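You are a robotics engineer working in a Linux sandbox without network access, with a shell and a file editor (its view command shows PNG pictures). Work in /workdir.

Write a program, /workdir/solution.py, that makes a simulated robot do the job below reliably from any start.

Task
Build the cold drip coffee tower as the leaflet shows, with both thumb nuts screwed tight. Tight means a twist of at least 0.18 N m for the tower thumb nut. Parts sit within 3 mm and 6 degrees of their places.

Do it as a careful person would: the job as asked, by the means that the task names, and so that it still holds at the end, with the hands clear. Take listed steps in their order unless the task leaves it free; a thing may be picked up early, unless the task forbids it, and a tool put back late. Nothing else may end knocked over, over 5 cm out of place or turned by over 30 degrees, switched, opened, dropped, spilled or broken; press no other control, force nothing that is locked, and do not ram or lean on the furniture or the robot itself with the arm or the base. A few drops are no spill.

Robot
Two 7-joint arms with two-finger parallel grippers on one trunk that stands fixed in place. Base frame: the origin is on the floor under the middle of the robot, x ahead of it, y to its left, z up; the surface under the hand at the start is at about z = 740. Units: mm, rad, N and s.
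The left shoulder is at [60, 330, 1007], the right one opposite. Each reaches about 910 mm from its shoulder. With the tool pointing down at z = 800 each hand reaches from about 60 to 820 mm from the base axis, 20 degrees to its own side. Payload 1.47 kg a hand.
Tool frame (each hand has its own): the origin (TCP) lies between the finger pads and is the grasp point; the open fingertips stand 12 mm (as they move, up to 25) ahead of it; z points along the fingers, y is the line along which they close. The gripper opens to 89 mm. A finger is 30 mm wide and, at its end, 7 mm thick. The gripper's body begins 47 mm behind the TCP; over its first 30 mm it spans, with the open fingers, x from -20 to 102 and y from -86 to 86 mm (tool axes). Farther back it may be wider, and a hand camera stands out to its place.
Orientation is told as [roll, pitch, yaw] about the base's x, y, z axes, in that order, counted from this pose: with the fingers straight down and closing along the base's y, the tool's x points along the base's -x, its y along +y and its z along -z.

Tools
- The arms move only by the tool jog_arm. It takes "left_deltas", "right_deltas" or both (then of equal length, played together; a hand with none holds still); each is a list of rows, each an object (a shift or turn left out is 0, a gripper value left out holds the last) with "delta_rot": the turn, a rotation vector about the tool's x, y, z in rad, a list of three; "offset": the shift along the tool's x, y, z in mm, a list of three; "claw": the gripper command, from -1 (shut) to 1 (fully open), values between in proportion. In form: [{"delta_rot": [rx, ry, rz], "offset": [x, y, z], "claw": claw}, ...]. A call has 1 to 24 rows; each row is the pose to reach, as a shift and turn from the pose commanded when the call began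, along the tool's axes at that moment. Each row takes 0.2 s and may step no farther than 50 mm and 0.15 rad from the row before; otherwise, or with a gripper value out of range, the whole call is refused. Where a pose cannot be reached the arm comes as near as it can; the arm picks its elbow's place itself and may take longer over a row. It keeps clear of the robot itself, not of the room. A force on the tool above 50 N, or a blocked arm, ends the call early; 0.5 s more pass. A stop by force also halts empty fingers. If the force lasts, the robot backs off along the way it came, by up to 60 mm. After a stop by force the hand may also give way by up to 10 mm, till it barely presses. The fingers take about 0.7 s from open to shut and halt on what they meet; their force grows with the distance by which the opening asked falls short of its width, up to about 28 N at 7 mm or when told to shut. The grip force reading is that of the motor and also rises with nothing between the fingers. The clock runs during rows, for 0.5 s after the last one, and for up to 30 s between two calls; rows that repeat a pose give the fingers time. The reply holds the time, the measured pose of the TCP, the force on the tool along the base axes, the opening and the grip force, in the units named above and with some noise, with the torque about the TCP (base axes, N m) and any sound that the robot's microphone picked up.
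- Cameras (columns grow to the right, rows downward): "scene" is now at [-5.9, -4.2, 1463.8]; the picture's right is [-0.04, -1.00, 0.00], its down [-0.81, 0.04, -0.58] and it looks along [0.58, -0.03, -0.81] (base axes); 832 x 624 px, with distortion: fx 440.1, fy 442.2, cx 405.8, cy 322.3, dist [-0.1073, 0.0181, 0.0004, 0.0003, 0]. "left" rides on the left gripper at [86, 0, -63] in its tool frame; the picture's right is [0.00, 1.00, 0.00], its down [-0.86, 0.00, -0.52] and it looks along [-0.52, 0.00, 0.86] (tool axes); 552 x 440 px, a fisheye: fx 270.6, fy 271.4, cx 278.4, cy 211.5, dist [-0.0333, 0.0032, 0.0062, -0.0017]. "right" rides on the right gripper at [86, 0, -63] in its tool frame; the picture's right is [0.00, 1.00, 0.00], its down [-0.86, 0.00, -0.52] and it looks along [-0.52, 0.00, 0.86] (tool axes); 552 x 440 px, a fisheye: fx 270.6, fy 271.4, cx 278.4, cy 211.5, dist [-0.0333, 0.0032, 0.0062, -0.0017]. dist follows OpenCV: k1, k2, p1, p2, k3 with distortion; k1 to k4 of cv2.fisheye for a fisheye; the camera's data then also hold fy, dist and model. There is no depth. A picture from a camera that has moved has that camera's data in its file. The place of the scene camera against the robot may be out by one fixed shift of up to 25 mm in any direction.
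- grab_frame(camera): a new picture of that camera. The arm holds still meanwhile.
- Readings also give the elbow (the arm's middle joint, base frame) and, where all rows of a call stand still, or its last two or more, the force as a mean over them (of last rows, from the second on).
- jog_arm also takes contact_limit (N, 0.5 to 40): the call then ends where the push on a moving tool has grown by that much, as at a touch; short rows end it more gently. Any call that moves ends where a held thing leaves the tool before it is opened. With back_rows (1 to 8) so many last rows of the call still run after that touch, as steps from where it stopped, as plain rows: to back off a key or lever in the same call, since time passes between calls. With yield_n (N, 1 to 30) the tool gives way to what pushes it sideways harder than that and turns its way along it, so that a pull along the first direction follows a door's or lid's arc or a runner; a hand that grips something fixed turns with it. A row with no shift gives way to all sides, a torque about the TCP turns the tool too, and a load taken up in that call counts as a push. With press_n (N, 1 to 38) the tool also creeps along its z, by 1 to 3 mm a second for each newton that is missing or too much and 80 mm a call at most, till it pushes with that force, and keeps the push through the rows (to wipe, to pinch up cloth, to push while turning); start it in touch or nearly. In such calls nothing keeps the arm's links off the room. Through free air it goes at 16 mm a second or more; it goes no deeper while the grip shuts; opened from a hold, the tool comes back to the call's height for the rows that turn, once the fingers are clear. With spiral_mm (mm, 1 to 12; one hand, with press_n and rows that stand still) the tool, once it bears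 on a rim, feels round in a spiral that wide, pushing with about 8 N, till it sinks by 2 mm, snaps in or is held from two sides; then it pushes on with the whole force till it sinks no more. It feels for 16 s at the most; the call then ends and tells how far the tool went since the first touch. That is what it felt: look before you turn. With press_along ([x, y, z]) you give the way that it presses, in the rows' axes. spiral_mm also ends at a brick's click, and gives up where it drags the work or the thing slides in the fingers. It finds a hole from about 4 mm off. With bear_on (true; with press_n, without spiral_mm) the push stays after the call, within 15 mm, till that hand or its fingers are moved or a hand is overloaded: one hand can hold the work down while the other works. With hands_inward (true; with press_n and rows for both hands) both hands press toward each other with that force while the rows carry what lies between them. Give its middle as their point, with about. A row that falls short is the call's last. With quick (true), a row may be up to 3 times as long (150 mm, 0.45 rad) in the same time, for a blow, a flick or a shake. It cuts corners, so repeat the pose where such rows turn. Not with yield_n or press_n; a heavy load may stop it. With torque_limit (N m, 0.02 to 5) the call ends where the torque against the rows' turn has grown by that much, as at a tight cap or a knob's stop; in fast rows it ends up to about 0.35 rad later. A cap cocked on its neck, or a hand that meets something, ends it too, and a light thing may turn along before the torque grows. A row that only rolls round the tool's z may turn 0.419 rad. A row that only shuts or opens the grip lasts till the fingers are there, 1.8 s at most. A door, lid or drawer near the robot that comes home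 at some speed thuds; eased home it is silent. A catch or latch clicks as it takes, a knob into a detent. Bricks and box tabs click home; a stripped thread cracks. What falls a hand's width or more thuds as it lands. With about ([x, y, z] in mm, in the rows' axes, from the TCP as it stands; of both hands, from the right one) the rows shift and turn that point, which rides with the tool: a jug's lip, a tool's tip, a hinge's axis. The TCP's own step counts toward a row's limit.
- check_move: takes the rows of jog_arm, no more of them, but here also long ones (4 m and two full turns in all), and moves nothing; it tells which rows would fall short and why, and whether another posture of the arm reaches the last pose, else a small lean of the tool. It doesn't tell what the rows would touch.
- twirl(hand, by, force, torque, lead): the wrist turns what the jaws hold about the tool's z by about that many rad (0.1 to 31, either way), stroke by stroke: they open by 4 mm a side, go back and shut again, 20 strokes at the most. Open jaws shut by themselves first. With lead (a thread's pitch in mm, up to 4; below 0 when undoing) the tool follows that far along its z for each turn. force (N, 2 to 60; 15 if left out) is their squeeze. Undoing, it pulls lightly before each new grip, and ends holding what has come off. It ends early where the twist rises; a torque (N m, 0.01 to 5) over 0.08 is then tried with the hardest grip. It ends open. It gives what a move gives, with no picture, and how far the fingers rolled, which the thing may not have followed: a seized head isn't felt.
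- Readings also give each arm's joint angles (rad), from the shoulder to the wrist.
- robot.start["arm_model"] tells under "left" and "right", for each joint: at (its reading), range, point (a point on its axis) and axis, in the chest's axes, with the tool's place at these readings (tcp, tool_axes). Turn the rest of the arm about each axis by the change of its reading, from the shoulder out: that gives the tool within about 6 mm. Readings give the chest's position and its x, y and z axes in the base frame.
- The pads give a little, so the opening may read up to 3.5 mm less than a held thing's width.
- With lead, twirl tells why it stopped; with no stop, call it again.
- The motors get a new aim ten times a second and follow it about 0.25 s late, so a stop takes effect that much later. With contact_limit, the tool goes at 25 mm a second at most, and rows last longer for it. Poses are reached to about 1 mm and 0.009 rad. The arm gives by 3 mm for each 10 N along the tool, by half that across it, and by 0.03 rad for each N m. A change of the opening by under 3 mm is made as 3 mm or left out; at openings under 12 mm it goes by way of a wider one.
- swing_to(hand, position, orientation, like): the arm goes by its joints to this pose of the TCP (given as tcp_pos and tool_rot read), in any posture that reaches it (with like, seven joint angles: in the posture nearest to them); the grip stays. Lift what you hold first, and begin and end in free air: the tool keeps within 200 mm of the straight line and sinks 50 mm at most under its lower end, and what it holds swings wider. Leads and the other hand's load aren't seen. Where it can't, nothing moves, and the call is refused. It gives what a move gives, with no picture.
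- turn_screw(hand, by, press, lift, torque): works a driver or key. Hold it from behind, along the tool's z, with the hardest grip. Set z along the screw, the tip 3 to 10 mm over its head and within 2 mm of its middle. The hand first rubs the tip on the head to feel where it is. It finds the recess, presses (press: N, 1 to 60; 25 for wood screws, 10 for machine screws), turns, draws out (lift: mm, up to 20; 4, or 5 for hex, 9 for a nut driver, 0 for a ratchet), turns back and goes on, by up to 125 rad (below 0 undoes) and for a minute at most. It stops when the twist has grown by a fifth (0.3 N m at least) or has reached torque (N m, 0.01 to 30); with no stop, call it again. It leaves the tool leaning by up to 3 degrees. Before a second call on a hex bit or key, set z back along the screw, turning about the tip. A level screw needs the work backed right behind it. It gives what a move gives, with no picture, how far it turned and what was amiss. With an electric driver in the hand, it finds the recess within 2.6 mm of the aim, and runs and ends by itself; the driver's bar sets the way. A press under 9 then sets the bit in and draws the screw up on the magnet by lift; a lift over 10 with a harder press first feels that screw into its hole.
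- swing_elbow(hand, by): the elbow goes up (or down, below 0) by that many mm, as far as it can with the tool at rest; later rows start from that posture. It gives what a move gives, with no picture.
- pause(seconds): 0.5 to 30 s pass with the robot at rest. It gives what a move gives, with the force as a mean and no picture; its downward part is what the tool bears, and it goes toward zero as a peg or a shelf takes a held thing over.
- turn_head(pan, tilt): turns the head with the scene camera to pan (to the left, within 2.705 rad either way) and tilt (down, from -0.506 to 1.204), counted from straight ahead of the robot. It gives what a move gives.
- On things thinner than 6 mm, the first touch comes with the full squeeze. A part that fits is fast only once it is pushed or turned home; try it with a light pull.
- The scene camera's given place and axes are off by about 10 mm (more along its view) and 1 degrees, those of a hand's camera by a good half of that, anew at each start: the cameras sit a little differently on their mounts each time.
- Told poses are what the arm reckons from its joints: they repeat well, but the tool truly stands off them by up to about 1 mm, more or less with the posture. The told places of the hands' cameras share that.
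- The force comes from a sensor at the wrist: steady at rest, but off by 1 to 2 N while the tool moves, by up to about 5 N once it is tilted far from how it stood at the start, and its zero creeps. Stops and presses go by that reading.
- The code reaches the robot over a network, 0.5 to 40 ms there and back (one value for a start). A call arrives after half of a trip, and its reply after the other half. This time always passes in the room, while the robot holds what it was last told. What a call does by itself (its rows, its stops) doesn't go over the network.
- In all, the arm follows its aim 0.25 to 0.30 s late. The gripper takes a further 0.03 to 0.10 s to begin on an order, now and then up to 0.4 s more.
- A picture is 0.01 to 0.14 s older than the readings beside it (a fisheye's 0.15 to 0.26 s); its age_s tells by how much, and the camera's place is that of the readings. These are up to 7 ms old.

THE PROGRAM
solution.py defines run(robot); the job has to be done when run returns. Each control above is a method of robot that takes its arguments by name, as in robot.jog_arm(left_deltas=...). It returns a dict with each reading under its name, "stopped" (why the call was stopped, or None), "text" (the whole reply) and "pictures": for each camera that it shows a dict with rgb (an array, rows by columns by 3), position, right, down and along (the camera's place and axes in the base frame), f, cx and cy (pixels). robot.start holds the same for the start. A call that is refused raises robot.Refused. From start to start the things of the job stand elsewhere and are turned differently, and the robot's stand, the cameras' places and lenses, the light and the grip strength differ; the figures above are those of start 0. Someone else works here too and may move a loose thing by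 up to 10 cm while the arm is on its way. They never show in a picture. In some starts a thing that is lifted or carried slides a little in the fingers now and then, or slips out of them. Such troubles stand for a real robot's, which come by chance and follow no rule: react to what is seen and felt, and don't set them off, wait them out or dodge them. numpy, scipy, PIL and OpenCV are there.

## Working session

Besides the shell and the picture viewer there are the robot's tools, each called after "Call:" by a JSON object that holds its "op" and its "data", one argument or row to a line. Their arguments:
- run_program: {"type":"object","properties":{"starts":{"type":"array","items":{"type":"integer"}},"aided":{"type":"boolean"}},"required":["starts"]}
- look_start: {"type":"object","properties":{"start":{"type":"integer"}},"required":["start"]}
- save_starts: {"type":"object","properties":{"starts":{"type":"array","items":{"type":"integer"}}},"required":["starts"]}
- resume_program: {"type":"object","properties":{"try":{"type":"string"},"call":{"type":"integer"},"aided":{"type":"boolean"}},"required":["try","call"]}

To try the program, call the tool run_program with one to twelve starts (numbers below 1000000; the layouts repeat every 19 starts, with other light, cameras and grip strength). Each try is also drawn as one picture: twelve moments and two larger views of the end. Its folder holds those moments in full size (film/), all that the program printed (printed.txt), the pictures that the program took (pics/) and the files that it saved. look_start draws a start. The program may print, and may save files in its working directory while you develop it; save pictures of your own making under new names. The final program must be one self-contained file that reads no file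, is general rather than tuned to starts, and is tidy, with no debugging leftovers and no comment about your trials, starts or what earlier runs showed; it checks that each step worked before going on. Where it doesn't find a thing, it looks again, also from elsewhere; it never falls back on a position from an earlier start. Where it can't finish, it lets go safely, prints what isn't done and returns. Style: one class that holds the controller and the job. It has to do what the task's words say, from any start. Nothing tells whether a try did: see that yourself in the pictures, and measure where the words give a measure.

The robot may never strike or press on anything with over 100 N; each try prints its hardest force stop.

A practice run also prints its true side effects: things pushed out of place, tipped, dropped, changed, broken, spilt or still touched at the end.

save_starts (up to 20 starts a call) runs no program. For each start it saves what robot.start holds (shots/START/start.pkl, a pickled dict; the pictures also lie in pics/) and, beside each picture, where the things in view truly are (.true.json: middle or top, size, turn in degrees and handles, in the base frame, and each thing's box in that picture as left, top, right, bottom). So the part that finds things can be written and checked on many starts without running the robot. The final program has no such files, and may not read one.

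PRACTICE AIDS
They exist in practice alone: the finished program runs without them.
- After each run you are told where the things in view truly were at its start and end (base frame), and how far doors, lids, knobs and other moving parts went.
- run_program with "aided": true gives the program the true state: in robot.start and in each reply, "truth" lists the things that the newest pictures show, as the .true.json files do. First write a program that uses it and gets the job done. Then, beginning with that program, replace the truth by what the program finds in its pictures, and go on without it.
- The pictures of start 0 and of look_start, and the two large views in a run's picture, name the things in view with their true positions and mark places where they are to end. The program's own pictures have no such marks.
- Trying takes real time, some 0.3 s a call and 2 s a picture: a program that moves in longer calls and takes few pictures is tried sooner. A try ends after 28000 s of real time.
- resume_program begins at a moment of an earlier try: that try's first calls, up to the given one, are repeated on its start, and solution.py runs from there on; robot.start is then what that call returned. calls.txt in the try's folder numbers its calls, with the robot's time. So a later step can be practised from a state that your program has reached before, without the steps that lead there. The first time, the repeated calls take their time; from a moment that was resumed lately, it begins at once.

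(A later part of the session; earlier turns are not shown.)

```bash
cd /workdir && cat src/55_track.py; cat rp.py c1.py c2.py
```

```text
    # ------------------------------------------------------------------ keeping track

    def sweep(self, hand, shift):
        """Pictures of the table from those survey poses that a hand gets to."""
        views = []
        for pose in SURVEY:
            for extra in (0, 45):
                end = self.raised(self.sided(hand, np.add(pose, shift)), extra)
                path = self.route(hand, self.pose(hand), end, self.width(hand), self.obstacles(hand))
                if path:
                    self.go(hand, path)
                    views.append(self.look(hand))
                    break
        self.park(hand)
        return views

    def survey(self, seat=None, first=0):
        """Looks over the table, from new places each time, until it is known where every part is."""
        views = []
        for shift in np.roll(SURVEY_SHIFTS, -first, 0):
            for hand in SIDE:
                new = self.sweep(hand, shift)
                if not self.mount[hand].any():
                    self.calibrate(hand, new)
                views += new
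            if not self.mapped:
                self.clutter = None
            if self.tower:
                self.find_tower(views)
            for thing in self.loose():
                if self.measure(thing, views, 2.0, (3, 2)) < 0.85 * thing.score - 0.05:
                    self.things.remove(thing)
            known = list(self.things)
            self.find(views)
            if seat and sum(thing.kind == seat.kind for thing in known) < SHAPES[seat.kind].count:
                seat = self.unless_filled(seat, views, [thing for thing in self.loose(seat.kind) if thing not in known])
            self.tower = self.tower or self.known("base")
            error = np.median([self.lowest(thing) - self.table for thing in self.loose() + self.tower[:1]] or [0])
            self.table += error * (abs(error) > 4 and not self.mapped)
            for thing in self.loose() + self.tower[:1]:
                self.settle(thing)
            complete = self.tower and not any(self.missing(kind) for kind, _, _ in STEPS)
            if complete:
                break
        if not self.tower:
            raise Trouble("the base was not found")
        if not self.mapped:
            self.map_clutter(views)
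            self.mapped = bool(complete)

    def unless_filled(self, seat, views, finds):
        """Gives a seat back, unless its lost part is more likely in it than where the finds have it; then that is recorded."""
        seat = self.seat(seat.kind, seat.foot, seat.along)
        scores = [thing.score * (np.linalg.norm(thing.p - seat.p) > 12) for thing in finds] + [0] * self.missing(seat.kind)
        if self.sits(seat, views) < max(min(scores), SEATED):
            return seat
        if not self.missing(seat.kind):
            self.things.remove(finds[np.argmin(scores)])
        self.record(seat)
        return None

    def settle(self, thing):
        """Rids a measured pose of small errors, by laying the thing flat on what bears it."""
        middle, axis = self.middle(thing), thing.R[:, 2]
        if abs(axis[2]) < 0.05 and thing.kind != "nozzle":
            axis = axis * [1, 1, 0]
        elif np.hypot(*axis[:2]) < (0.03 if self.parting(thing, self.others(thing)) < 3 else 0.14):
            axis = axis * UP
        thing.R = self.least_turn(thing.R[:, 2], axis) @ thing.R
        thing.p += middle - self.middle(thing)
        floor = self.floor(self.middle(thing)[None], thing)[0] if thing.solids[0, 6] else self.table
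        if abs(self.lowest(thing) - floor) < 4:
            thing.p[2] += floor - self.lowest(thing)

    def fit_tower(self, views, shift):
        """Fits the tower as a whole to the views, keeping its heights. Gives its edges' support."""
        others, heights = self.loose(), [thing.p[2] for thing in self.tower]
        self.fit(self.tower, views, [1e-4, 1e-4, 0.01 * shift, shift, shift, 0.3], (6, 4, 3, 2), others)
        for thing, height in zip(self.tower, heights):
            thing.p[2] = height
        return self.support(self.tower, views, others)[0]

    def find_tower(self, views):
        """Follows the tower to where the views show it."""
        base = self.tower[0]
        if self.fit_tower(self.best_views(base, views, 7), 3.0) > 0.36:
            return
        guesses = self.flat_guesses("base", views) + [self.thing("base", base.p, base.R)]
        self.things.remove(base)
        best = max(guesses, key=lambda guess: self.measure(guess, views, 4.0, (4, 3, 2)))
        self.things.append(base)
        turn = (self.yaw(best) - self.yaw(base) + np.pi / 2) % np.pi - np.pi / 2
        for thing, moved in zip(self.tower, self.shifted(self.tower, best.p, self.yaw(base) + turn)):
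            thing.p, thing.R = moved.p, moved.R
        self.fit_tower(self.best_views(base, views, 7), 3.0)

    def confirm(self, part, view):
        """Measures a part from close by, also searching a little way around where it should be."""
        shifts, moved = np.mgrid[-12:13, -12:13, :1].reshape(3, -1).T, self.copy(part)
        moved.p += shifts[self.edge_scores(part, shifts, [view]).argmax()]
        score, moved.score = self.measure(part, [view], 4.0, (8, 5, 3, 2)), self.measure(moved, [view], 2.0, (4, 3, 2))
        if moved.score > max(score + 0.1, 0.35):
            part.p, part.R = moved.p, moved.R
        elif score < 0.27:
            self.refute(part)
            raise Trouble(f"the {part.kind} is no longer where it was")
        self.settle(part)

    def check_around(self, part, view):
        """Makes sure that the things near a part, as far as the view shows them, have not been moved."""
        for thing in self.loose():
            if np.linalg.norm(thing.p - part.p) < 260 and thing not in self.doubted:
                others, trial = self.others(thing), self.copy(thing)
                self.fit([trial], [view], [1e-4, 1e-4, 0.01, 1.5, 1.5, 0.5], (4, 3, 2), others)
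                score, count = self.support([trial], [view], others)
                if score < 0.25 and count > 0.5 * len(self.outline(thing, view.eye, 4.0)[0]):
                    self.doubted.append(thing)
                    raise Trouble(f"the {thing.kind} is no longer where it was")

    def gauge(self, view, faith=1.0):
        """Measures how the load sits in the fingers. With less faith it is sooner taken to have slid or turned."""
        pose = self.pose(self.load.hand)
        tool, part, others, view.carried = self.axes(pose), self.load.thing, self.tower, []
        shifts, kept, trials = np.mgrid[-14:15, :1, -14:15].reshape(3, -1).T @ tool.T, self.copy(part), []
        self.fit([kept], [view], [0.004, 0.004, 0.004, 1.0, 0.5, 0.7], (4, 3, 2, 1.5), others, tool)
        kept.score = self.support([kept], [view], others)[0]
        for angle in np.linspace(-0.4, 0.4, 17):
            turn, grip = self.turn(tool[:, 1] * angle), pose[:3] + 15 * tool[:, 2]
            trial = self.thing(part.kind, turn @ (part.p - grip) + grip, turn @ part.R)
            trial.p += shifts[(self.edge_scores(trial, shifts, [view]) - 0.01 * np.linalg.norm(shifts, axis=1)).argmax()]
            self.fit([trial], [view], [0.004, 0.03, 0.004, 1.0, 0.5, 1.0], (4, 3, 2, 1.5), others, tool)
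            trial.score = self.support([trial], [view], others)[0]
            trial.change = np.linalg.norm(self.middle(trial) - self.middle(kept)) + 40 * np.linalg.norm(trial.R[:, 2] - kept.R[:, 2])
            trials.append(trial)
        slid = max(trials, key=lambda trial: trial.score - 0.01 * trial.change)
        best = slid if slid.score - kept.score > faith * (0.1 + 0.04 * slid.change * (kept.score > 0.36)) else kept
        if best.score < 0.25:
            raise Trouble(f"the {part.kind} does not sit in the fingers as it should")
        part.p, part.R, view.carried = best.p, best.R, [best]
        self.hold(part)

    def hold(self, part):
        """Notes how the load sits in the tool, from where it is known to be."""
        pose = self.pose(self.load.hand)
        self.load.p, self.load.R = (part.p - pose[:3]) @ self.axes(pose), self.axes(pose).T @ part.R

    def sight(self, seat, views):
        """Measures where a seat is, on the tower as a whole and then on the thing that takes the part."""
        if self.fit_tower(views, 3.0) < 0.25:
            raise Trouble("the tower is no longer where it was")
        holder, height = seat.holder, seat.holder.p[2]
        self.fit([holder], views, [1e-4, 1e-4, 1e-4 if holder.solids[0, 6] else 0.01, 0.8, 0.8, 0.3], (3, 2, 1.5), self.others(holder))
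        holder.p[2] = height
        seat.p[:2], seat.R = (holder.p + seat.along * holder.R[:, 0])[:2], self.tower[0].R

    def sits(self, seat, views):
        """How well the views support a part at its final place in a seat."""
        home = np.r_[seat.p[:2], self.table + seat.foot]
        part = self.thing(seat.kind, home, seat.R)
        views = self.best_views(part, views, 7)
        self.fit([part], views, [0.02, 0.02, 0.01, 1.5, 1.5, 1.5], (5, 3, 2), self.tower)
        return self.support([part], views, self.tower)[0] * (np.linalg.norm(part.p - home) < 3.0 and part.R[2, 2] > np.cos(0.1))

    def record(self, seat):
        """Enters the part of a seat as built in."""
        part = self.thing(seat.kind, np.r_[seat.p[:2], self.table + seat.foot], seat.R)
        self.things.append(part)
        self.tower.append(part)

"""Replays a recorded survey: rp.replay(dir, first pic index) runs T.survey with sweeps fed from the pictures."""
from dev import *
def files(d): return sorted(glob.glob(d+"/pics/*.png"),key=no)[3:]
def no(f): return int(f.split('/')[-1].split('_')[0])
def feeder(T,d,first=0,opening=None):
    F=[f for f in files(d) if no(f)>=first]
    def sweep(hand,shift):
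        out=[]
        while F and F[0].endswith(hand+'.png') and len(out)<8:
            out.append(T.view(*pic(F.pop(0)),(opening or {}).get(hand,88.9)))
        print('sweep',hand,len(out),flush=True); return out
    T.sweep=sweep
def fresh(d):
    T=ColdDripTower(Fake(int(d.split('start')[-1]))); feeder(T,d); return T
def verbose(T):
    adopt=T.adopt
    def a(guesses,views,least):
        before=list(T.things); adopt(guesses,views,least)
        print(' adopt',least,' '.join(desc(T,t)+('*' if t in T.things else '') for t in sorted(guesses,key=lambda t:-t.score)[:30]),flush=True)
    T.adopt=a
def calibrated(d):
    f='/tmp/cal_'+d.split('/')[-1]+'.pkl'; T=ColdDripTower(Fake(int(d.split('start')[-1])))
    if not os.path.exists(f):
        F=[x for x in files(d) if not x.endswith('scene.png')][:16]
        for h in SIDE: T.calibrate(h,[T.view(*pic(x),88.9) for x in F if x.endswith(h+'.png')])
        pickle.dump((T.mount,T.features),open(f,'wb'))
    T.mount,T.features=pickle.load(open(f,'rb')); return T
def one(T,d,n,opening=88.9): return T.view(*pic([f for f in files(d) if no(f)==n][0]),opening)
def tower(T,x,y,yaw,n):
    base=T.thing('base',[x,y,740],T.turn(UP*np.radians(yaw))); T.things=[base]; T.tower=[base]
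    for kind,foot,along in [(k,f,a) for k,f,P in STEPS for a in P][:n]: T.record(T.seat(kind,foot,along))
def at(T,v):
    T.pose=lambda h:T.pose_of(h,v.fingers.p,v.fingers.R); return T.pose(v.hand)
def layout_truth(start):
    out=[]; L=start%19
    items=[t for f in glob.glob(f'shots/{L}/**/*.true.json',recursive=True) for t in (lambda j:j if isinstance(j,list) else j.get('truth',j.get('things')))(json.load(open(f)))]
    for t in items:
        if t['name'] in AB and not any(o['kind']==AB[t['name']] and np.linalg.norm(np.subtract(o['centre'],t['centre']))<4 for o in out): out.append(dict(t,kind=AB[t['name']]))
    return out
RUNS=sorted(d for d in glob.glob('runs/*_start*') if d[5:8] in ('019','020','021','022','023','024','025','026') and os.path.exists(d+'/pics') and len(os.listdir(d+'/pics'))>60)
def first_views(T,d): return [T.view(*pic(x),88.9) for x in [x for x in files(d) if not x.endswith('scene.png')][:16]]
from rp import *
def is_true(T,x,tr):
    for t in tr:
        if t['kind']==x.kind and np.linalg.norm(T.middle(x)[:2]-t['centre'][:2])<(9 if t['tilt'] else 5) and abs(T.lowest(x)-t['foot_top_z'][0])<5 and (abs(tiltof(x)-t['tilt'])<9 or x.kind in REVERSIBLE and abs(180-tiltof(x)-t['tilt'])<9): return 2
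    return int(any(t['kind']==x.kind and np.linalg.norm(T.middle(x)[:2]-t['centre'][:2])<35 for t in tr))
if __name__=='__main__':
  for d in RUNS[int(sys.argv[1])::2][::-1]:
    try:
        T=calibrated(d); V=first_views(T,d); tr=layout_truth(int(d.split('start')[-1])); rec=[]
        adopt=T.adopt
        def a(guesses,views,least):
            adopt(guesses,views,least)
            for x in guesses: rec.append(dict(kind=x.kind,desc=desc(T,x),score=x.score,hue=T.hue(x,views),true=is_true(T,x,tr),taken=x in T.things,plaus=T.plausible(x),least=least,tilt=tiltof(x)))
        T.adopt=a; T.find(V)
        miss=[t for t in tr if not any(x.kind==t['kind'] and is_true(T,x,[t])==2 for x in T.things)]
        pickle.dump(dict(rec=rec,things=[vars(t) for t in T.things],top=T.top),open('/tmp/g/'+d[5:]+'.pkl','wb'))
        print(d[5:],'MISS',[(t['kind'],t['centre'],t['tilt']) for t in miss],'odd',[desc(T,x) for x in T.things if is_true(T,x,tr)<2 and x.kind not in('rack','block','nut')],[k for k in SHAPES if T.missing(k)],flush=True)
    except Exception as e: print(d,repr(e),flush=True)
from ov import *
import re
exec(compile(open('src_bak9/55_track.py').read().join(['class Old(ColdDripTower):\n','']),'old','exec'))
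def logged(d):
    L=open(d+'/log.txt').read().split('\n'); n=None
    for i,l in enumerate(L):
        m=re.search(r'pic \w+ no\.(\d+)',l)
        if m: n=int(m.group(1))
        if l.startswith('  gauge') and L[i+1].startswith('  gauge'): yield n
if __name__=='__main__':
  for d in sorted(glob.glob('runs/02[345]_*'))[int(sys.argv[1])::int(sys.argv[2])]:
    for n in logged(d):
        T,v,part=looked(d,n); p0,R0=part.p.copy(),part.R.copy(); F=v.fingers; res=[]
        for g in (Old.gauge,ColdDripTower.gauge):
            part.p,part.R=p0.copy(),R0.copy()
            try: g(T,v); res.append(((part.p-p0)@F.R,np.degrees(np.linalg.norm(part.R[:,2]-R0[:,2])),v.carried[0].score))
            except Trouble: res.append((np.zeros(3)+99,0,0))
        if np.linalg.norm(res[0][0]-res[1][0])>1.0 or np.linalg.norm(res[1][0])>3: print(d[5:],n,part.kind,*[f'{a.round(1)} t{b:.1f} s{c:.2f}' for a,b,c in res],flush=True)
```

```bash
cd /workdir && cat src/60_job.py
```

```text
    # ------------------------------------------------------------------ handling parts

    def pick(self, plan):
        hand, part = plan.hand, plan.part
        self.go(hand, self.way(hand, self.raised(plan.pick, HOVER)))
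        self.set_fingers(hand, plan.opening)
        part.p, part.R = plan.stance.p, plan.stance.R
        view = self.look(hand)
        self.confirm(part, view)
        self.check_around(part, view)
        pose = self.holding(hand, plan.grasp, part, [plan.spin])[0]
        self.go(hand, [self.raised(pose, HOVER - 5)])
        if self.go(hand, [pose], 4.0, touch=6.0):
            raise Trouble(f"the fingers met something on the way to the {part.kind}")
        self.set_fingers(hand, 0)
        short = (pose - self.pose(hand))[:3] @ self.axes(pose) * [1, 0, 1]
        self.load = Record(hand=hand, thing=part, R=plan.grasp.R, p=plan.grasp.p + short, width=plan.grasp.width)
        if not self.holds():
            raise Trouble(f"the fingers missed the {part.kind}")
        self.lift(hand, HOVER, 14.0)

    def over(self, seat, foot):
        """The pose of the tool that holds its load in line over a seat, with the foot at that height."""
        hand, part = self.load.hand, self.load.thing
        twist = 0 if part.solids[0, 6] else (self.yaw(seat) - self.yaw(part) + np.pi / 2) % np.pi - np.pi / 2
        R = self.turn(UP * twist) @ self.least_turn(part.R[:, 2], seat.R[:, 2]) @ self.axes(self.pose(hand))
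        return self.pose_of(hand, np.r_[seat.p[:2], foot] - R @ self.load.p, R)

    def sink(self, foot, step):
        """Lowers the load until its foot is at that height or it meets something. Tells whether it met something."""
        depth = self.load.thing.p[2] - foot
        count = int(np.ceil(depth / step / 22))
        return any(self.lift(self.load.hand, -depth / count, step, TOUCH * (1 + (step > 2))) for _ in range(count))

    def side_looks(self, hand):
        """Pictures from beside where the hand is, as far as it has room, to see past its load."""
        here, views = self.pose(hand), []
        bodies, is_round = self.obstacles(hand), self.load.thing.solids[0, 6]
        for side in (-1, 1):
            for offset in (45,) if is_round else (110, 80, 45):
                there = here + np.r_[side * offset * self.axes(here)[:2, 1], 0, 0, 0, 0]
                if (self.room(self.between([here, there], 15, 1), self.width(hand), bodies, self.load).min() > 8
                        and np.isfinite(self.strain(hand, there[None], bodies)[0])):
                    self.go(hand, [there], 30.0)
                    views.append(self.look(hand))
                    break
            if views and is_round:
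                break
        self.go(hand, [here], 30.0)
        return views

    def aim_at(self, seat, faith):
        """Brings the load just over a seat, looking and correcting until little is left to correct."""
        hand = self.load.hand
        views = self.side_looks(hand) if seat.kind in ON_RODS else []
        for _ in range(4):
            views.append(self.look(hand))
            self.gauge(views[-1], faith)
            self.sight(seat, views)
            here, pose = self.pose(hand), self.over(seat, seat.entry + 7)
            bodies = self.obstacles(hand)
            if self.room(self.raised(pose, np.linspace(0, seat.p[2] - seat.entry - 7, 8)), self.width(hand), bodies).min() < -2:
                raise Trouble(f"the {seat.kind} has slid too far to be set in")
            if self.go(hand, [np.r_[pose[:2], max(here[2], pose[2]), pose[3:]], pose], 5.0, touch=8.0):
                raise Trouble(f"the {seat.kind} met something over its seat")
            if np.linalg.norm((pose - here)[:3]) < 2:
                return

    def work_in(self, seat):
        """Lowers the load into its seat, feeling around for the way on where it catches. Tells whether it got home."""
        hand, part, home = self.load.hand, self.load.thing, seat.p[2]
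        deepest, misses = np.inf, 0
        while misses < len(PECKS):
            if home + 14 < part.p[2] < seat.entry - 14 and not misses:
                self.sink(home + 7, 4.0)
            elif not self.sink(max(home - 6, part.p[2] - 21), 1.0) and part.p[2] < home - 4:
                if part.kind == "nut":
                    self.flip(part)
                    self.hold(part)
                    part.sided = True
                    raise Trouble("the nut does not take the thread this way up")
                raise Trouble(f"nothing bears the {part.kind} in its seat")
            inside = part.p[2] < seat.entry - 3
            if inside and part.p[2] < home + (3.0 if misses > 1 else 1.8):
                return True
            if part.p[2] < deepest - 1.5:
                deepest, misses, aim = part.p[2], 0, self.raised(self.pose(hand), 3.0)
            else:
                twist = 0 if part.solids[0, 6] else 0.012 * (0, 1, -1)[misses % 3]
                self.go(hand, [np.r_[self.pose(hand)[:2], aim[2:]], aim + np.r_[PECKS[misses], 0, twist, 0, 0] * (0.5 if inside else 1)], 5.0)
                misses += 1
        return False

    def insert(self, plan, seat):
        """Takes the load to its seat in the tower and lowers it all the way in."""
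        hand, part = plan.hand, plan.part
        path = self.low_way(hand, self.raised(plan.place, plan.rise))
        if len(path) > 1 and np.allclose(path[-2][:2], path[-1][:2]):
            path.pop()
        self.go(hand, path, 30.0)
        for faith in (1.0, 0.0):
            self.aim_at(seat, faith)
            if self.work_in(seat):
                return
            self.lift(hand, seat.entry + GAP - part.p[2], 5.0)
        raise Trouble(f"the {part.kind} does not go into its seat")

    def centre(self, seat):
        """Uses the play in a seat to bring the load toward the tower's axis, so that offsets do not add up in a stack."""
        def within_play(offset):
            return offset[:2] * PLAY / max(np.linalg.norm(offset[:2]), PLAY)

        hand, part, here = self.load.hand, self.load.thing, self.pose(self.load.hand)
        there = here + np.r_[within_play(self.tower[0].p - part.p), 0, 0, 0, 0]
        if np.linalg.norm(there - here) > PLAY / 2:
            self.go(hand, [self.raised(here, 2.0), self.raised(there, 2.0), self.raised(there, 0.5)])
        seat.p[:2] += within_play(part.p - seat.p)

    def let_go(self):
        load, self.load = self.load, None
        self.set_fingers(load.hand, load.width + RELEASE)

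    def draw_back(self, hand, rise):
        """Raises the open hand off a part. Gives a picture taken on the way."""
        self.lift(hand, min(rise, 35.0), 8.0)
        view = self.look(hand)
        if rise > 35:
            self.lift(hand, rise - 35)
        return view

    def tighten(self, plan):
        """Runs the nut down its thread, with the tool set upright on it, until the twist has twice risen to the torque."""
        hand, tight = plan.hand, 0
        start = np.r_[self.middle(plan.part)[:2], plan.place[2], self.pose(hand)[3], 0, 0]
        self.go(hand, [start], 5.0)
        for _ in range(10):
            left = self.pose(hand)[2] - start[2] + THREAD_LENGTH
            by, lead = (min(2 * np.pi * left / THREAD_PITCH, 31.0), THREAD_PITCH) if left > 1.5 else (20.0, 0)
            self.note(self.robot.twirl(hand=hand, by=by, force=15, torque=NUT_TORQUE, lead=lead))
            tight = tight + 1 if "torque asked for" in (self.reading["stopped"] or "") else 0
            if tight == 2:
                return True
        return False

    def set_down(self, spots):
        """Sets the load on the table at the first of these spots that it can be taken to."""
        hand, part = self.load.hand, self.load.thing
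        width, bodies = self.width(hand), self.obstacles(hand)
        for spot in spots:
            places = self.holding(hand, self.load, spot, self.spins(spot))
            cost = self.rate(hand, self.raised(places, 1.0), HOVER, [(width, bodies), (min(width + RELEASE, FULLY_OPEN), bodies + [spot])])
            above = self.raised(places[(cost + 0.1 * np.abs(places[:, 3] - self.pose(hand)[3])).argmin()], HOVER)
            path = np.isfinite(cost.min()) and self.route(hand, self.pose(hand), above, width, bodies, self.load)
            if path:
                self.go(hand, path, 30.0)
                self.gauge(self.look(hand))
                self.go(hand, [self.over(spot, spot.p[2] + HOVER - 5)])
                if self.sink(spot.p[2] + 7, 4.0) or not self.sink(spot.p[2] - 6, 1.0):
                    self.lift(hand, HOVER)
                    continue
                self.let_go()
                view = self.draw_back(hand, HOVER)
                if abs(spot.R[2, 2]) > 0.99:
                    part.p[2], part.R = spot.p[2], spot.R
                    self.confirm(part, view)
                self.park(hand)
                return
        raise Trouble(f"there is no place to set the {part.kind} down")

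    def relocate(self, part, seat=None, keep_off=()):
        """Moves a part to a free spot; with a seat, to one from which it can be taken there. Tells whether it did."""
        for rider in self.riders(part) if part.kind == "plate" else ():
            if not self.relocate(rider, keep_off=keep_off):
                return False
        grasps = list(self.usable(self.grasps(part.kind), part))
        for spot in self.free_spots(part, keep_off):
            plan = self.plan([part], spot, grasps)
            if plan and (seat is None or self.plan_from(spot, part, seat)):
                self.pick(plan)
                self.set_down([spot])
                return True
        return False

    def right(self, part):
        """Turns a fallen part toward standing and looks where it has come to rest. Tells whether it did."""
        found = part.solids[0, 6] and self.tilt(part) > 10 and self.plan_righting(part)
        if found:
            self.pick(found[0])
            self.set_down(found[1:])
            self.things.remove(part)
            self.survey()
            for thing in self.loose(part.kind):
                if part.sided and (not thing.sided or abs(thing.R[2, 2]) < 0.5) and np.linalg.norm(thing.p - part.p) < 90:
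                    thing.sided = True
                    if thing.R[:, 2] @ part.R[:, 2] < 0:
                        self.flip(thing)
        return bool(found)

    def rake(self, plate):
        """Draws a plate that lies too far off to be gripped nearer, with the shut fingers behind it. Tells whether it did."""
        plan = self.plan_rake(plate)
        if plan:
            self.go(plan.hand, self.way(plan.hand, self.raised(plan.start, HOVER)))
            self.set_fingers(plan.hand, 0)
            self.confirm(plate, self.look(plan.hand))
            self.go(plan.hand, [self.raised(plan.start, HOVER - 5)])
            if not self.go(plan.hand, [plan.start], 4.0, touch=6.0):
                self.go(plan.hand, [plan.end], 4.0, touch=10.0)
            self.lift(plan.hand, HOVER, 10.0)
            self.things.remove(plate)
            self.park(plan.hand)
            self.survey()
        return bool(plan)

    def make_way(self, seat):
        """Moves one thing so that a part for the seat can be taken there: what stands on it, itself or a neighbour."""
        parts = self.loose(seat.kind)
        for part in parts:
            if part.kind == "plate" and self.riders(part) and self.relocate(self.riders(part)[0]):
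                return
        if any(self.relocate(part, seat) for part in filter(self.ready, parts)) or any(map(self.rake if seat.kind == "plate" else self.right, parts)):
            return
        nearby = [(self.distance(self.middle(thing)[None], parts, 200.0)[0], i, thing) for i, thing in enumerate(self.loose())
                  if SHAPES[thing.kind].band and thing not in parts]
        if not any(self.relocate(thing) for gap, _, thing in sorted(nearby)[:3] if gap < 110):
            for part in parts:
                self.refute(part)
            raise Trouble(f"no {seat.kind} can be taken to its seat")

    def drag_base(self):
        """Pulls the base toward the robot by one of its rods, after clearing its way."""
        for pull in self.pulls()[:12]:
            plan = self.plan_pull(pull)
            if plan and all(self.relocate(thing, keep_off=pull.swept) for thing in pull.blockers):
                break
        else:
            raise Trouble("the base can't be brought within reach")
        hand, base = plan.hand, self.tower[0]
        self.go(hand, self.way(hand, self.raised(plan.pose, plan.rise)))
        self.set_fingers(hand, 38)
        rod = self.seat("post", SLAB, pull.along)
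        before = rod.p.copy()
        self.sight(rod, [self.look(hand)])
        pose = plan.pose + np.r_[rod.p - before, 0, 0, 0]
        if self.go(hand, [self.raised(pose, plan.rise), pose], 5.0, touch=6.0):
            raise Trouble("the fingers met something on the way down the rod")
        self.set_fingers(hand, 0)
        self.go(hand, [pose + np.r_[pull.shift, 0, 0, 0]], 5.0, touch=25.0)
        self.set_fingers(hand, 38)
        end = pull.swept[-1]
        for thing, moved in zip(self.tower, self.shifted(self.tower, end.p, self.yaw(end))):
            thing.p, thing.R = moved.p, moved.R
        self.lift(hand, plan.rise, 12.0)
        self.park(hand)
        self.survey()

    # ------------------------------------------------------------------ the job

    def install(self, kind, foot, along):
        """Carries out one step of the leaflet."""
        for _ in range(4):
            if not self.in_reach(self.tower[0]) and not any(thing.kind in ON_RODS for thing in self.tower):
                self.drag_base()
        seat = self.seat(kind, foot, along)
        if not self.loose(kind):
            raise Trouble(f"no {kind} was found")
        for _ in range(8):
            plan = self.plan(list(filter(self.ready, self.loose(kind))), seat)
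            if plan:
                break
            self.make_way(seat)
        else:
            raise Trouble(f"no {kind} can be taken to its seat")
        self.pick(plan)
        self.insert(plan, seat)
        if kind not in ON_RODS:
            self.centre(seat)
        self.let_go()
        self.things.remove(plan.part)
        if kind == "nut":
            self.tight += self.tighten(plan)
        if self.sits(seat, [self.draw_back(plan.hand, plan.rise + THREAD_LENGTH)]) < SEATED:
            raise Trouble(f"the {kind} does not sit as it should")
        self.record(seat)
        self.park(plan.hand)

    def clear_hands(self):
        """Sets down what is held and parks both hands."""
        if self.load is not None:
            hand, part = self.load.hand, self.load.thing
            if self.holds():
                if self.distance(np.r_[part.p[:2], self.table][None], self.tower[:1])[0] < 40:
                    self.lift(hand, max(self.table + ROD_TOP + GAP - self.lowest(part), 5.0), 10.0)
                spots = list(self.free_spots(part))
                self.set_down(itertools.chain(spots, self.leaning(part, spots, self.tilt(part))))
            else:
                self.let_go()
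                self.things.remove(part)
        for hand in SIDE:
            if self.route(hand, self.pose(hand), self.sided(hand, PARK), self.width(hand), self.obstacles(hand)) is None:
                self.lift(hand, max(self.table + 300 - self.pose(hand)[2], 20.0), 10.0)
            self.park(hand)

    def unfold(self):
        """Takes both arms from where they start to where they park."""
        self.unfolded = True
        for hand in SIDE:
            self.lift(hand, self.table + PARK[2] - self.pose(hand)[2])
        for hand in SIDE:
            self.swing(hand, self.sided(hand, PARK))

    def build(self):
        """Works through the leaflet. After each setback it frees its hands and looks over the table again."""
        steps = [(kind, foot, along) for kind, foot, places in STEPS for along in places]
        setbacks, sure = np.zeros(len(steps) + 1, int), False
        mishaps = Trouble, self.robot.Refused, ValueError, IndexError
        while len(self.tower) <= len(steps) and setbacks.max() < 6:
            step = max(len(self.tower) - 1, 0)
            try:
                if sure:
                    self.install(*steps[step])
                elif not self.unfolded:
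                    self.unfold()
                else:
                    self.clear_hands()
                    self.survey(self.tower and self.seat(*steps[step]), max(setbacks[step] - 1, 0))
                    sure = True
            except mishaps as trouble:
                print(f"Setback: {trouble}")
                setbacks[step] += 1
                sure = False
        try:
            self.clear_hands()
        except mishaps as trouble:
            print(f"The hands could not be parked: {trouble}")
        left = [f"{kind} not built in" for kind, _, _ in steps[max(len(self.tower) - 1, 0):]]
        left += ["nut not tight"] * (sum(thing.kind == "nut" for thing in self.tower) - self.tight)
        print("Not done: " + ", ".join(left) if left else "The tower is built and both nuts are tight.")
```

```bash
cd /workdir && cat src/40_arm.py; cat /tmp/c1_0.txt /tmp/c1_1.txt; ls /tmp/g | wc -l
```

```text
    # ------------------------------------------------------------------ poses and joints

    @staticmethod
    def axes(poses):
        """Tool axes of poses. The camera looks toward yaw, and a positive tilt leans the fingers that way too."""
        return Rotation.from_euler("ZXY", np.asarray(poses)[..., [3, 5, 4]] * [1, 1, -1]).as_matrix() @ TOOL_DOWN

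    def bearing(self, hand, points):
        offset = points[..., :2] - self.arms[hand].points[0, :2]
        return np.arctan2(offset[..., 1], offset[..., 0])

    def pose_of(self, hand, p, R):
        """Poses from places and axes, with the yaw counted so that turning between two of them avoids the wrist's stop."""
        yaw, roll, pitch = Rotation.from_matrix(R @ TOOL_DOWN).as_euler("ZXY").T
        yaw = self.bearing(hand, p) + (yaw - self.bearing(hand, p)) % (2 * np.pi)
        return np.concatenate([p, np.stack([yaw, -pitch, roll], -1)], -1)

    def pose(self, hand):
        """The measured pose of a hand."""
        R = Rotation.from_euler("xyz", self.reading[hand + "_tool_rot"]).as_matrix() @ TOOL_DOWN
        return self.pose_of(hand, np.array(self.reading[hand + "_tcp_pos"], float), R)

    def sided(self, hand, pose):
        """A pose given for the left hand and above the table, for this hand."""
        x, y, z, yaw, tilt, roll = pose
        return np.array([x, y * SIDE[hand], self.table + z, np.pi + (yaw - np.pi) * SIDE[hand], tilt, roll])

    @staticmethod
    def raised(poses, by):
        return poses + np.multiply.outer(by, [0, 0, 1, 0, 0, 0])

    @staticmethod
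    def between(path, step, angle):
        """Poses along straight lines through the poses of a path, without its first."""
        poses = []
        for a, b in zip(path, path[1:]):
            count = max(1, int(np.ceil(max(np.linalg.norm((b - a)[:3]) / step, np.linalg.norm((b - a)[3:]) / angle))))
            poses += [a + (b - a) * (i + 1) / count for i in range(count)]
        return np.array(poses)

    @staticmethod
    def arm_model(model, chest):
        axes = np.array(model["axis"], float)
        return Record(at=np.array(model["at"]), limits=np.array(model["range"]).T, points=np.add(model["point"], chest),
                      axes=axes / np.linalg.norm(axes, axis=1, keepdims=True), tcp=np.add(model["tcp"], chest),
                      R=Rotation.from_matrix(np.transpose(model["tool_axes"])).as_matrix())

    def forward(self, hand, joints):
        """For rows of joint angles the tool's place and axes, and the places and axes of the joints."""
        arm, points, axes = self.arms[hand], [], []
        R, shift = np.tile(np.eye(3), (len(joints), 1, 1)), np.zeros((len(joints), 3))
        for point, axis, angles in zip(arm.points, arm.axes, (joints - arm.at).T):
            points.append(R @ point + shift)
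            axes.append(R @ axis)
            R = R @ self.turn(np.outer(angles, axis))
            shift = points[-1] - R @ point
        return R @ arm.tcp + shift, R @ arm.R, np.stack(points, 1), np.stack(axes, 1)

    def inverse(self, hand, poses):
        """Joint angles for poses, with the elbow up, and whether they reach these poses."""
        arm, wanted = self.arms[hand], self.axes(poses)
        joints = np.tile([0, 0.3, 0, 1.7, 0, 1.1, 0], (len(poses), 1))
        joints[:, 0] = self.bearing(hand, poses) * arm.axes[0, 2]
        for i in range(32):
            p, R, points, axes = self.forward(hand, joints)
            error = np.c_[(poses[:, :3] - p) / 300, Rotation.from_matrix(wanted @ R.transpose(0, 2, 1)).as_rotvec()]
            jacobian = np.concatenate([np.cross(axes, p[:, None] - points) / 300, axes], 2)
            drift = -joints * [0, 0, 0.5, 0, 0.1, 0, 0] * (i < 24)
            rest = error - (drift[:, None] @ jacobian)[:, 0]
            step = drift + (jacobian @ np.linalg.solve(jacobian.transpose(0, 2, 1) @ jacobian + 1e-3 * np.eye(6), rest[..., None]))[..., 0]
            joints += step * 0.4 / np.maximum(np.abs(step).max(1, keepdims=True), 0.4)
            joints[:, 6] = (joints[:, 6] + np.pi) % (2 * np.pi) - np.pi
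            joints[:, :6] = np.clip(joints[:, :6], arm.limits[0, :6] + 0.08, arm.limits[1, :6] - 0.08)
        return joints, np.linalg.norm(error, axis=1) < 0.003

    def strain(self, hand, poses, bodies):
        """How awkward poses are for an arm; infinite where its wrist could flip over or its links come near the bodies."""
        joints, reached = self.inverse(hand, poses)
        points = self.forward(hand, joints)[2]
        elbow, wrist, flange = points[:, 3], points[:, 5], poses[:, :3] - 200 * self.axes(poses)[:, :, 2]
        links = np.stack([elbow + (wrist - elbow) * share for share in (0.4, 0.6, 0.8, 1)] + [(wrist + flange) / 2], 1)
        stretch = np.linalg.norm(wrist - self.arms[hand].points[1], axis=1)
        bent = (joints[:, 5] > 0.25) & (np.abs(joints[:, 4]) < 1.75) & (np.abs(joints[:, 6]) < 2.9)
        fine = reached & bent & (self.gap(links, bodies, 80.0).min(1) > 62) & (stretch < LONGEST_STRETCH)
        strain = (np.maximum(np.abs(joints[:, 6]) - 1.5, 0) ** 2 / 2 + np.maximum(0.5 - joints[:, 5], 0) * 2
                  + np.abs(joints[:, 4]) * 0.3 + np.abs(joints[:, 2]) + np.maximum(stretch - LONGEST_STRETCH + 20, 0) / 25)
        return np.where(fine, strain, np.inf)

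    # ------------------------------------------------------------------ room to move

    def gap(self, points, bodies, beyond):
        """Distance of points from the bodies, the table, the clutter and the walls that may stand beside the table."""
        gap = np.minimum(self.distance(points, bodies, beyond), points[..., 2] - self.table)
        if self.top is not None:
            for edge in self.top[np.abs(self.top[:, 1]) > 0.95]:
                gap = np.minimum(gap, 95 - points[..., :2] @ edge[:2] - edge[2])
        if self.clutter is not None:
            index = (points - CLUTTER_LOW - self.table * UP).reshape(-1, 3).T / CLUTTER_STEP
            gap = np.minimum(gap, ndimage.map_coordinates(self.clutter, index, order=1, mode="nearest").reshape(gap.shape) - 3)
        return gap

    def room(self, poses, opening, bodies, load=None):
        """For each pose the room to spare around the fingertips and the load, the fingers, and the rest of the hand."""
        opening = round(opening)
        if opening not in self.skins:
            solids = self.gripper(opening)
            self.skins[opening] = np.vstack([self.skin(solids[:9], 9.0), self.skin(solids[9:], 6.0)])
        points = self.skins[opening]
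        zone = np.digitize(self.fingertip(opening) - points[:, 2], [11, 48])
        if load is not None:
            carried = self.skin(load.thing.solids, 9.0) @ load.R.T + load.p
            points, zone = np.vstack([points, carried]), np.r_[zone, np.zeros(len(carried))]
        gap = self.gap(points @ self.axes(poses).transpose(0, 2, 1) + poses[:, None, :3], bodies, 20.0)
        return np.stack([gap[:, zone == i].min(1) - margin for i, margin in enumerate((1.2, 3.0, 4.0))], 1)

    def obstacles(self, hand, but=None):
        """The known things and the other hand, as it stands when parked."""
        park = self.sided(self.other(hand), PARK)
        parked = Record(solids=np.array([box(-70, 120, -95, 95, -420, 20)]), p=park[:3], R=self.axes(park))
        return self.others(but) + [parked]

    @staticmethod
    def other(hand):
        return "right" if hand == "left" else "left"

    def route(self, hand, start, end, opening, bodies, load=None, ceiling=np.inf):
        """The lowest free way between two poses as the list of its corners, without the start; or None."""
        def lifted(pose, height, pull):
            bearing = self.bearing(hand, pose)
            return np.r_[pose[:2] - pull * np.array([np.cos(bearing), np.sin(bearing)]), max(height, pose[2]), pose[3:]]

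        def leg_free(near, far):
            """Straight over an end of the way there may be little room, but there has to be more off to its side."""
            poses = self.between([near, far], 10, 1)
            aside = np.linalg.norm((poses - near)[:, :2], axis=1)
            return (self.room(poses, opening, bodies, load).min(1) > np.minimum(aside / 2 - 1, 12)).all()

        heights = [0] + [h for h in self.table + np.arange(130, 411, 35) if min(start[2], end[2]) < h <= ceiling]
        for pulls, height in itertools.product(((0, 0), (0, 70), (70, 0), (70, 70), (150, 150)), heights):
            path = [start, lifted(start, height, pulls[0]), lifted(end, height, pulls[1]), end]
            across = np.vstack([path[1], self.between(path[1:3], 20, 0.14)])
            if (self.room(across, opening, bodies, load).min() > 12 and leg_free(start, path[1]) and leg_free(end, path[2])
                    and np.isfinite(self.strain(hand, self.between(path, 40, 0.3)[1:], bodies)).all()):
                return [b for a, b in zip(path, path[1:]) if np.abs(a - b).max() > 1e-6] or [end]
        return None

    # ------------------------------------------------------------------ moving

    def rows(self, origin, poses):
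        R = self.axes(origin)
        turns = Rotation.from_matrix(R.T @ self.axes(poses)).as_rotvec()
        return [{"offset": offset.tolist(), "delta_rot": turn.tolist()} for offset, turn in zip((poses[:, :3] - origin[:3]) @ R, turns)]

    def can_follow(self, hand, path):
        """Asks the robot whether the arm would get through the corners of a path from where it is."""
        start = self.pose(hand)
        try:
            reply = self.robot.check_move(**{hand + "_deltas": self.rows(start, self.between([start] + path, 1000, 1.0))})
        except self.robot.Refused:
            return False
        return "would fall short" not in reply["text"]

    def note(self, reply):
        """Takes a reply's readings over, and moves what is held along with the tool."""
        self.reading = reply
        if self.load is not None:
            pose = self.pose(self.load.hand)
            self.load.thing.p, self.load.thing.R = pose[:3] + self.axes(pose) @ self.load.p, self.axes(pose) @ self.load.R

    def width(self, hand):
        return self.reading[hand + "_grip_width"]

    def go(self, hand, path, step=40.0, touch=None):
        """Moves a hand through the corners of a path. With touch it stops at that force, and tells whether it did."""
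        origin, poses = self.pose(hand), []
        for leg in zip([origin] + path, path):
            leg = np.array(leg)
            leg[0, 3] += 2 * np.pi * np.trunc((leg[1, 3] - leg[0, 3]) / 6.1)
            poses += list(self.between(leg, step, 0.13)) + [leg[1]]
        for chunk in np.array_split(poses, -(-len(poses) // 24)):
            self.note(self.robot.jog_arm(**{hand + "_deltas": self.rows(origin, chunk)}, **({"contact_limit": touch} if touch else {})))
            if self.load is not None and not self.holds():
                raise Trouble(f"the {self.load.thing.kind} slipped out of the fingers")
            if self.reading["stopped"]:
                if touch:
                    return True
                raise Trouble(f"a move was stopped: {self.reading['stopped']}")
            origin, reached = chunk[-1], self.pose(hand)
            if np.linalg.norm((reached - origin)[:3]) > 10 or Rotation.from_matrix(self.axes(reached).T @ self.axes(origin)).magnitude() > 0.08:
                raise Trouble(f"the {hand} arm fell short of a pose")
        return False

    def lift(self, hand, by, step=25.0, touch=None):
        return self.go(hand, [self.raised(self.pose(hand), by)], step, touch)

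    def set_fingers(self, hand, opening):
        row = {"claw": min(2 * opening / FULLY_OPEN - 1, 1.0)}
        self.note(self.robot.jog_arm(**{hand + "_deltas": [row, row]}))

    def holds(self):
        """Whether the fingers still stand at the width of their load."""
        return -4.0 < self.width(self.load.hand) - self.load.width < 2.5

    def way(self, hand, end):
        """The corners of a free way on which a hand can take its load to a pose."""
        path = self.route(hand, self.pose(hand), end, self.width(hand), self.obstacles(hand), self.load)
        if path is None:
            raise Trouble(f"there is no free way for the {hand} hand")
        return path

    def low_way(self, hand, end):
        """Like way, but with the load kept low until it is near the end, so that it would not fall far."""
        here, bodies = self.pose(hand), self.obstacles(hand)
        length = np.linalg.norm((end - here)[:2])
        for height, near in itertools.product(self.table + np.arange(95, 411, 35), (130, 180)):
            turn = end + (here - end) * near / max(length, near)
            turn[2] = max(height, here[2])
            if (length > near + 30 and turn[2] < end[2] - 30 and self.room(
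                    self.raised(turn, np.arange(0, end[2] - turn[2], 20)), self.width(hand), bodies, self.load).min() > 15):
                first = self.route(hand, here, turn, self.width(hand), bodies, self.load, height)
                second = first and self.route(hand, turn, end, self.width(hand), bodies, self.load)
                if second:
                    return first + second
        return self.way(hand, end)

    def swing(self, hand, pose):
        """Takes an arm to a pose in free air by its joints, into the posture that the planning assumes."""
        angles = Rotation.from_matrix(self.axes(pose) @ TOOL_DOWN).as_euler("xyz")
        joints = self.inverse(hand, pose[None])[0][0]
        self.note(self.robot.swing_to(hand=hand, position=pose[:3].tolist(), orientation=angles.tolist(), like=joints.tolist()))

    def park(self, hand):
        park = self.sided(hand, PARK)
        if np.abs(self.pose(hand) - park).max() > 3:
            self.go(hand, self.way(hand, park))
            self.swing(hand, park)

    def look(self, hand):
        view = self.view(hand, self.robot.grab_frame(camera=hand)["pictures"][hand], self.width(hand))
        view.carried = [self.copy(self.load.thing)] if self.load else []
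        return view

026_start110 MISS [('post', [611.0, 272.0, 760.0], 90)] odd [] ['post']
026_start108 MISS [('flask', [500.0, -211.0, 770.0], 35)] odd ['flask(498,-209,z739,t34 s0.51)'] []
026_start106 MISS [('nozzle', [347.0, -218.0, 754.0], 41)] odd ['nozzle(346,-217,z739,t41 s0.52)'] []
026_start111 MISS [] odd [] []
026_start109 MISS [('nozzle', [499.0, -83.0, 759.0], 90), ('flask', [496.0, -204.0, 766.0], 90)] odd ['flask(498,-202,z740,t90 s0.38)'] ['nozzle']
026_start107 MISS [] odd [] []
6
```

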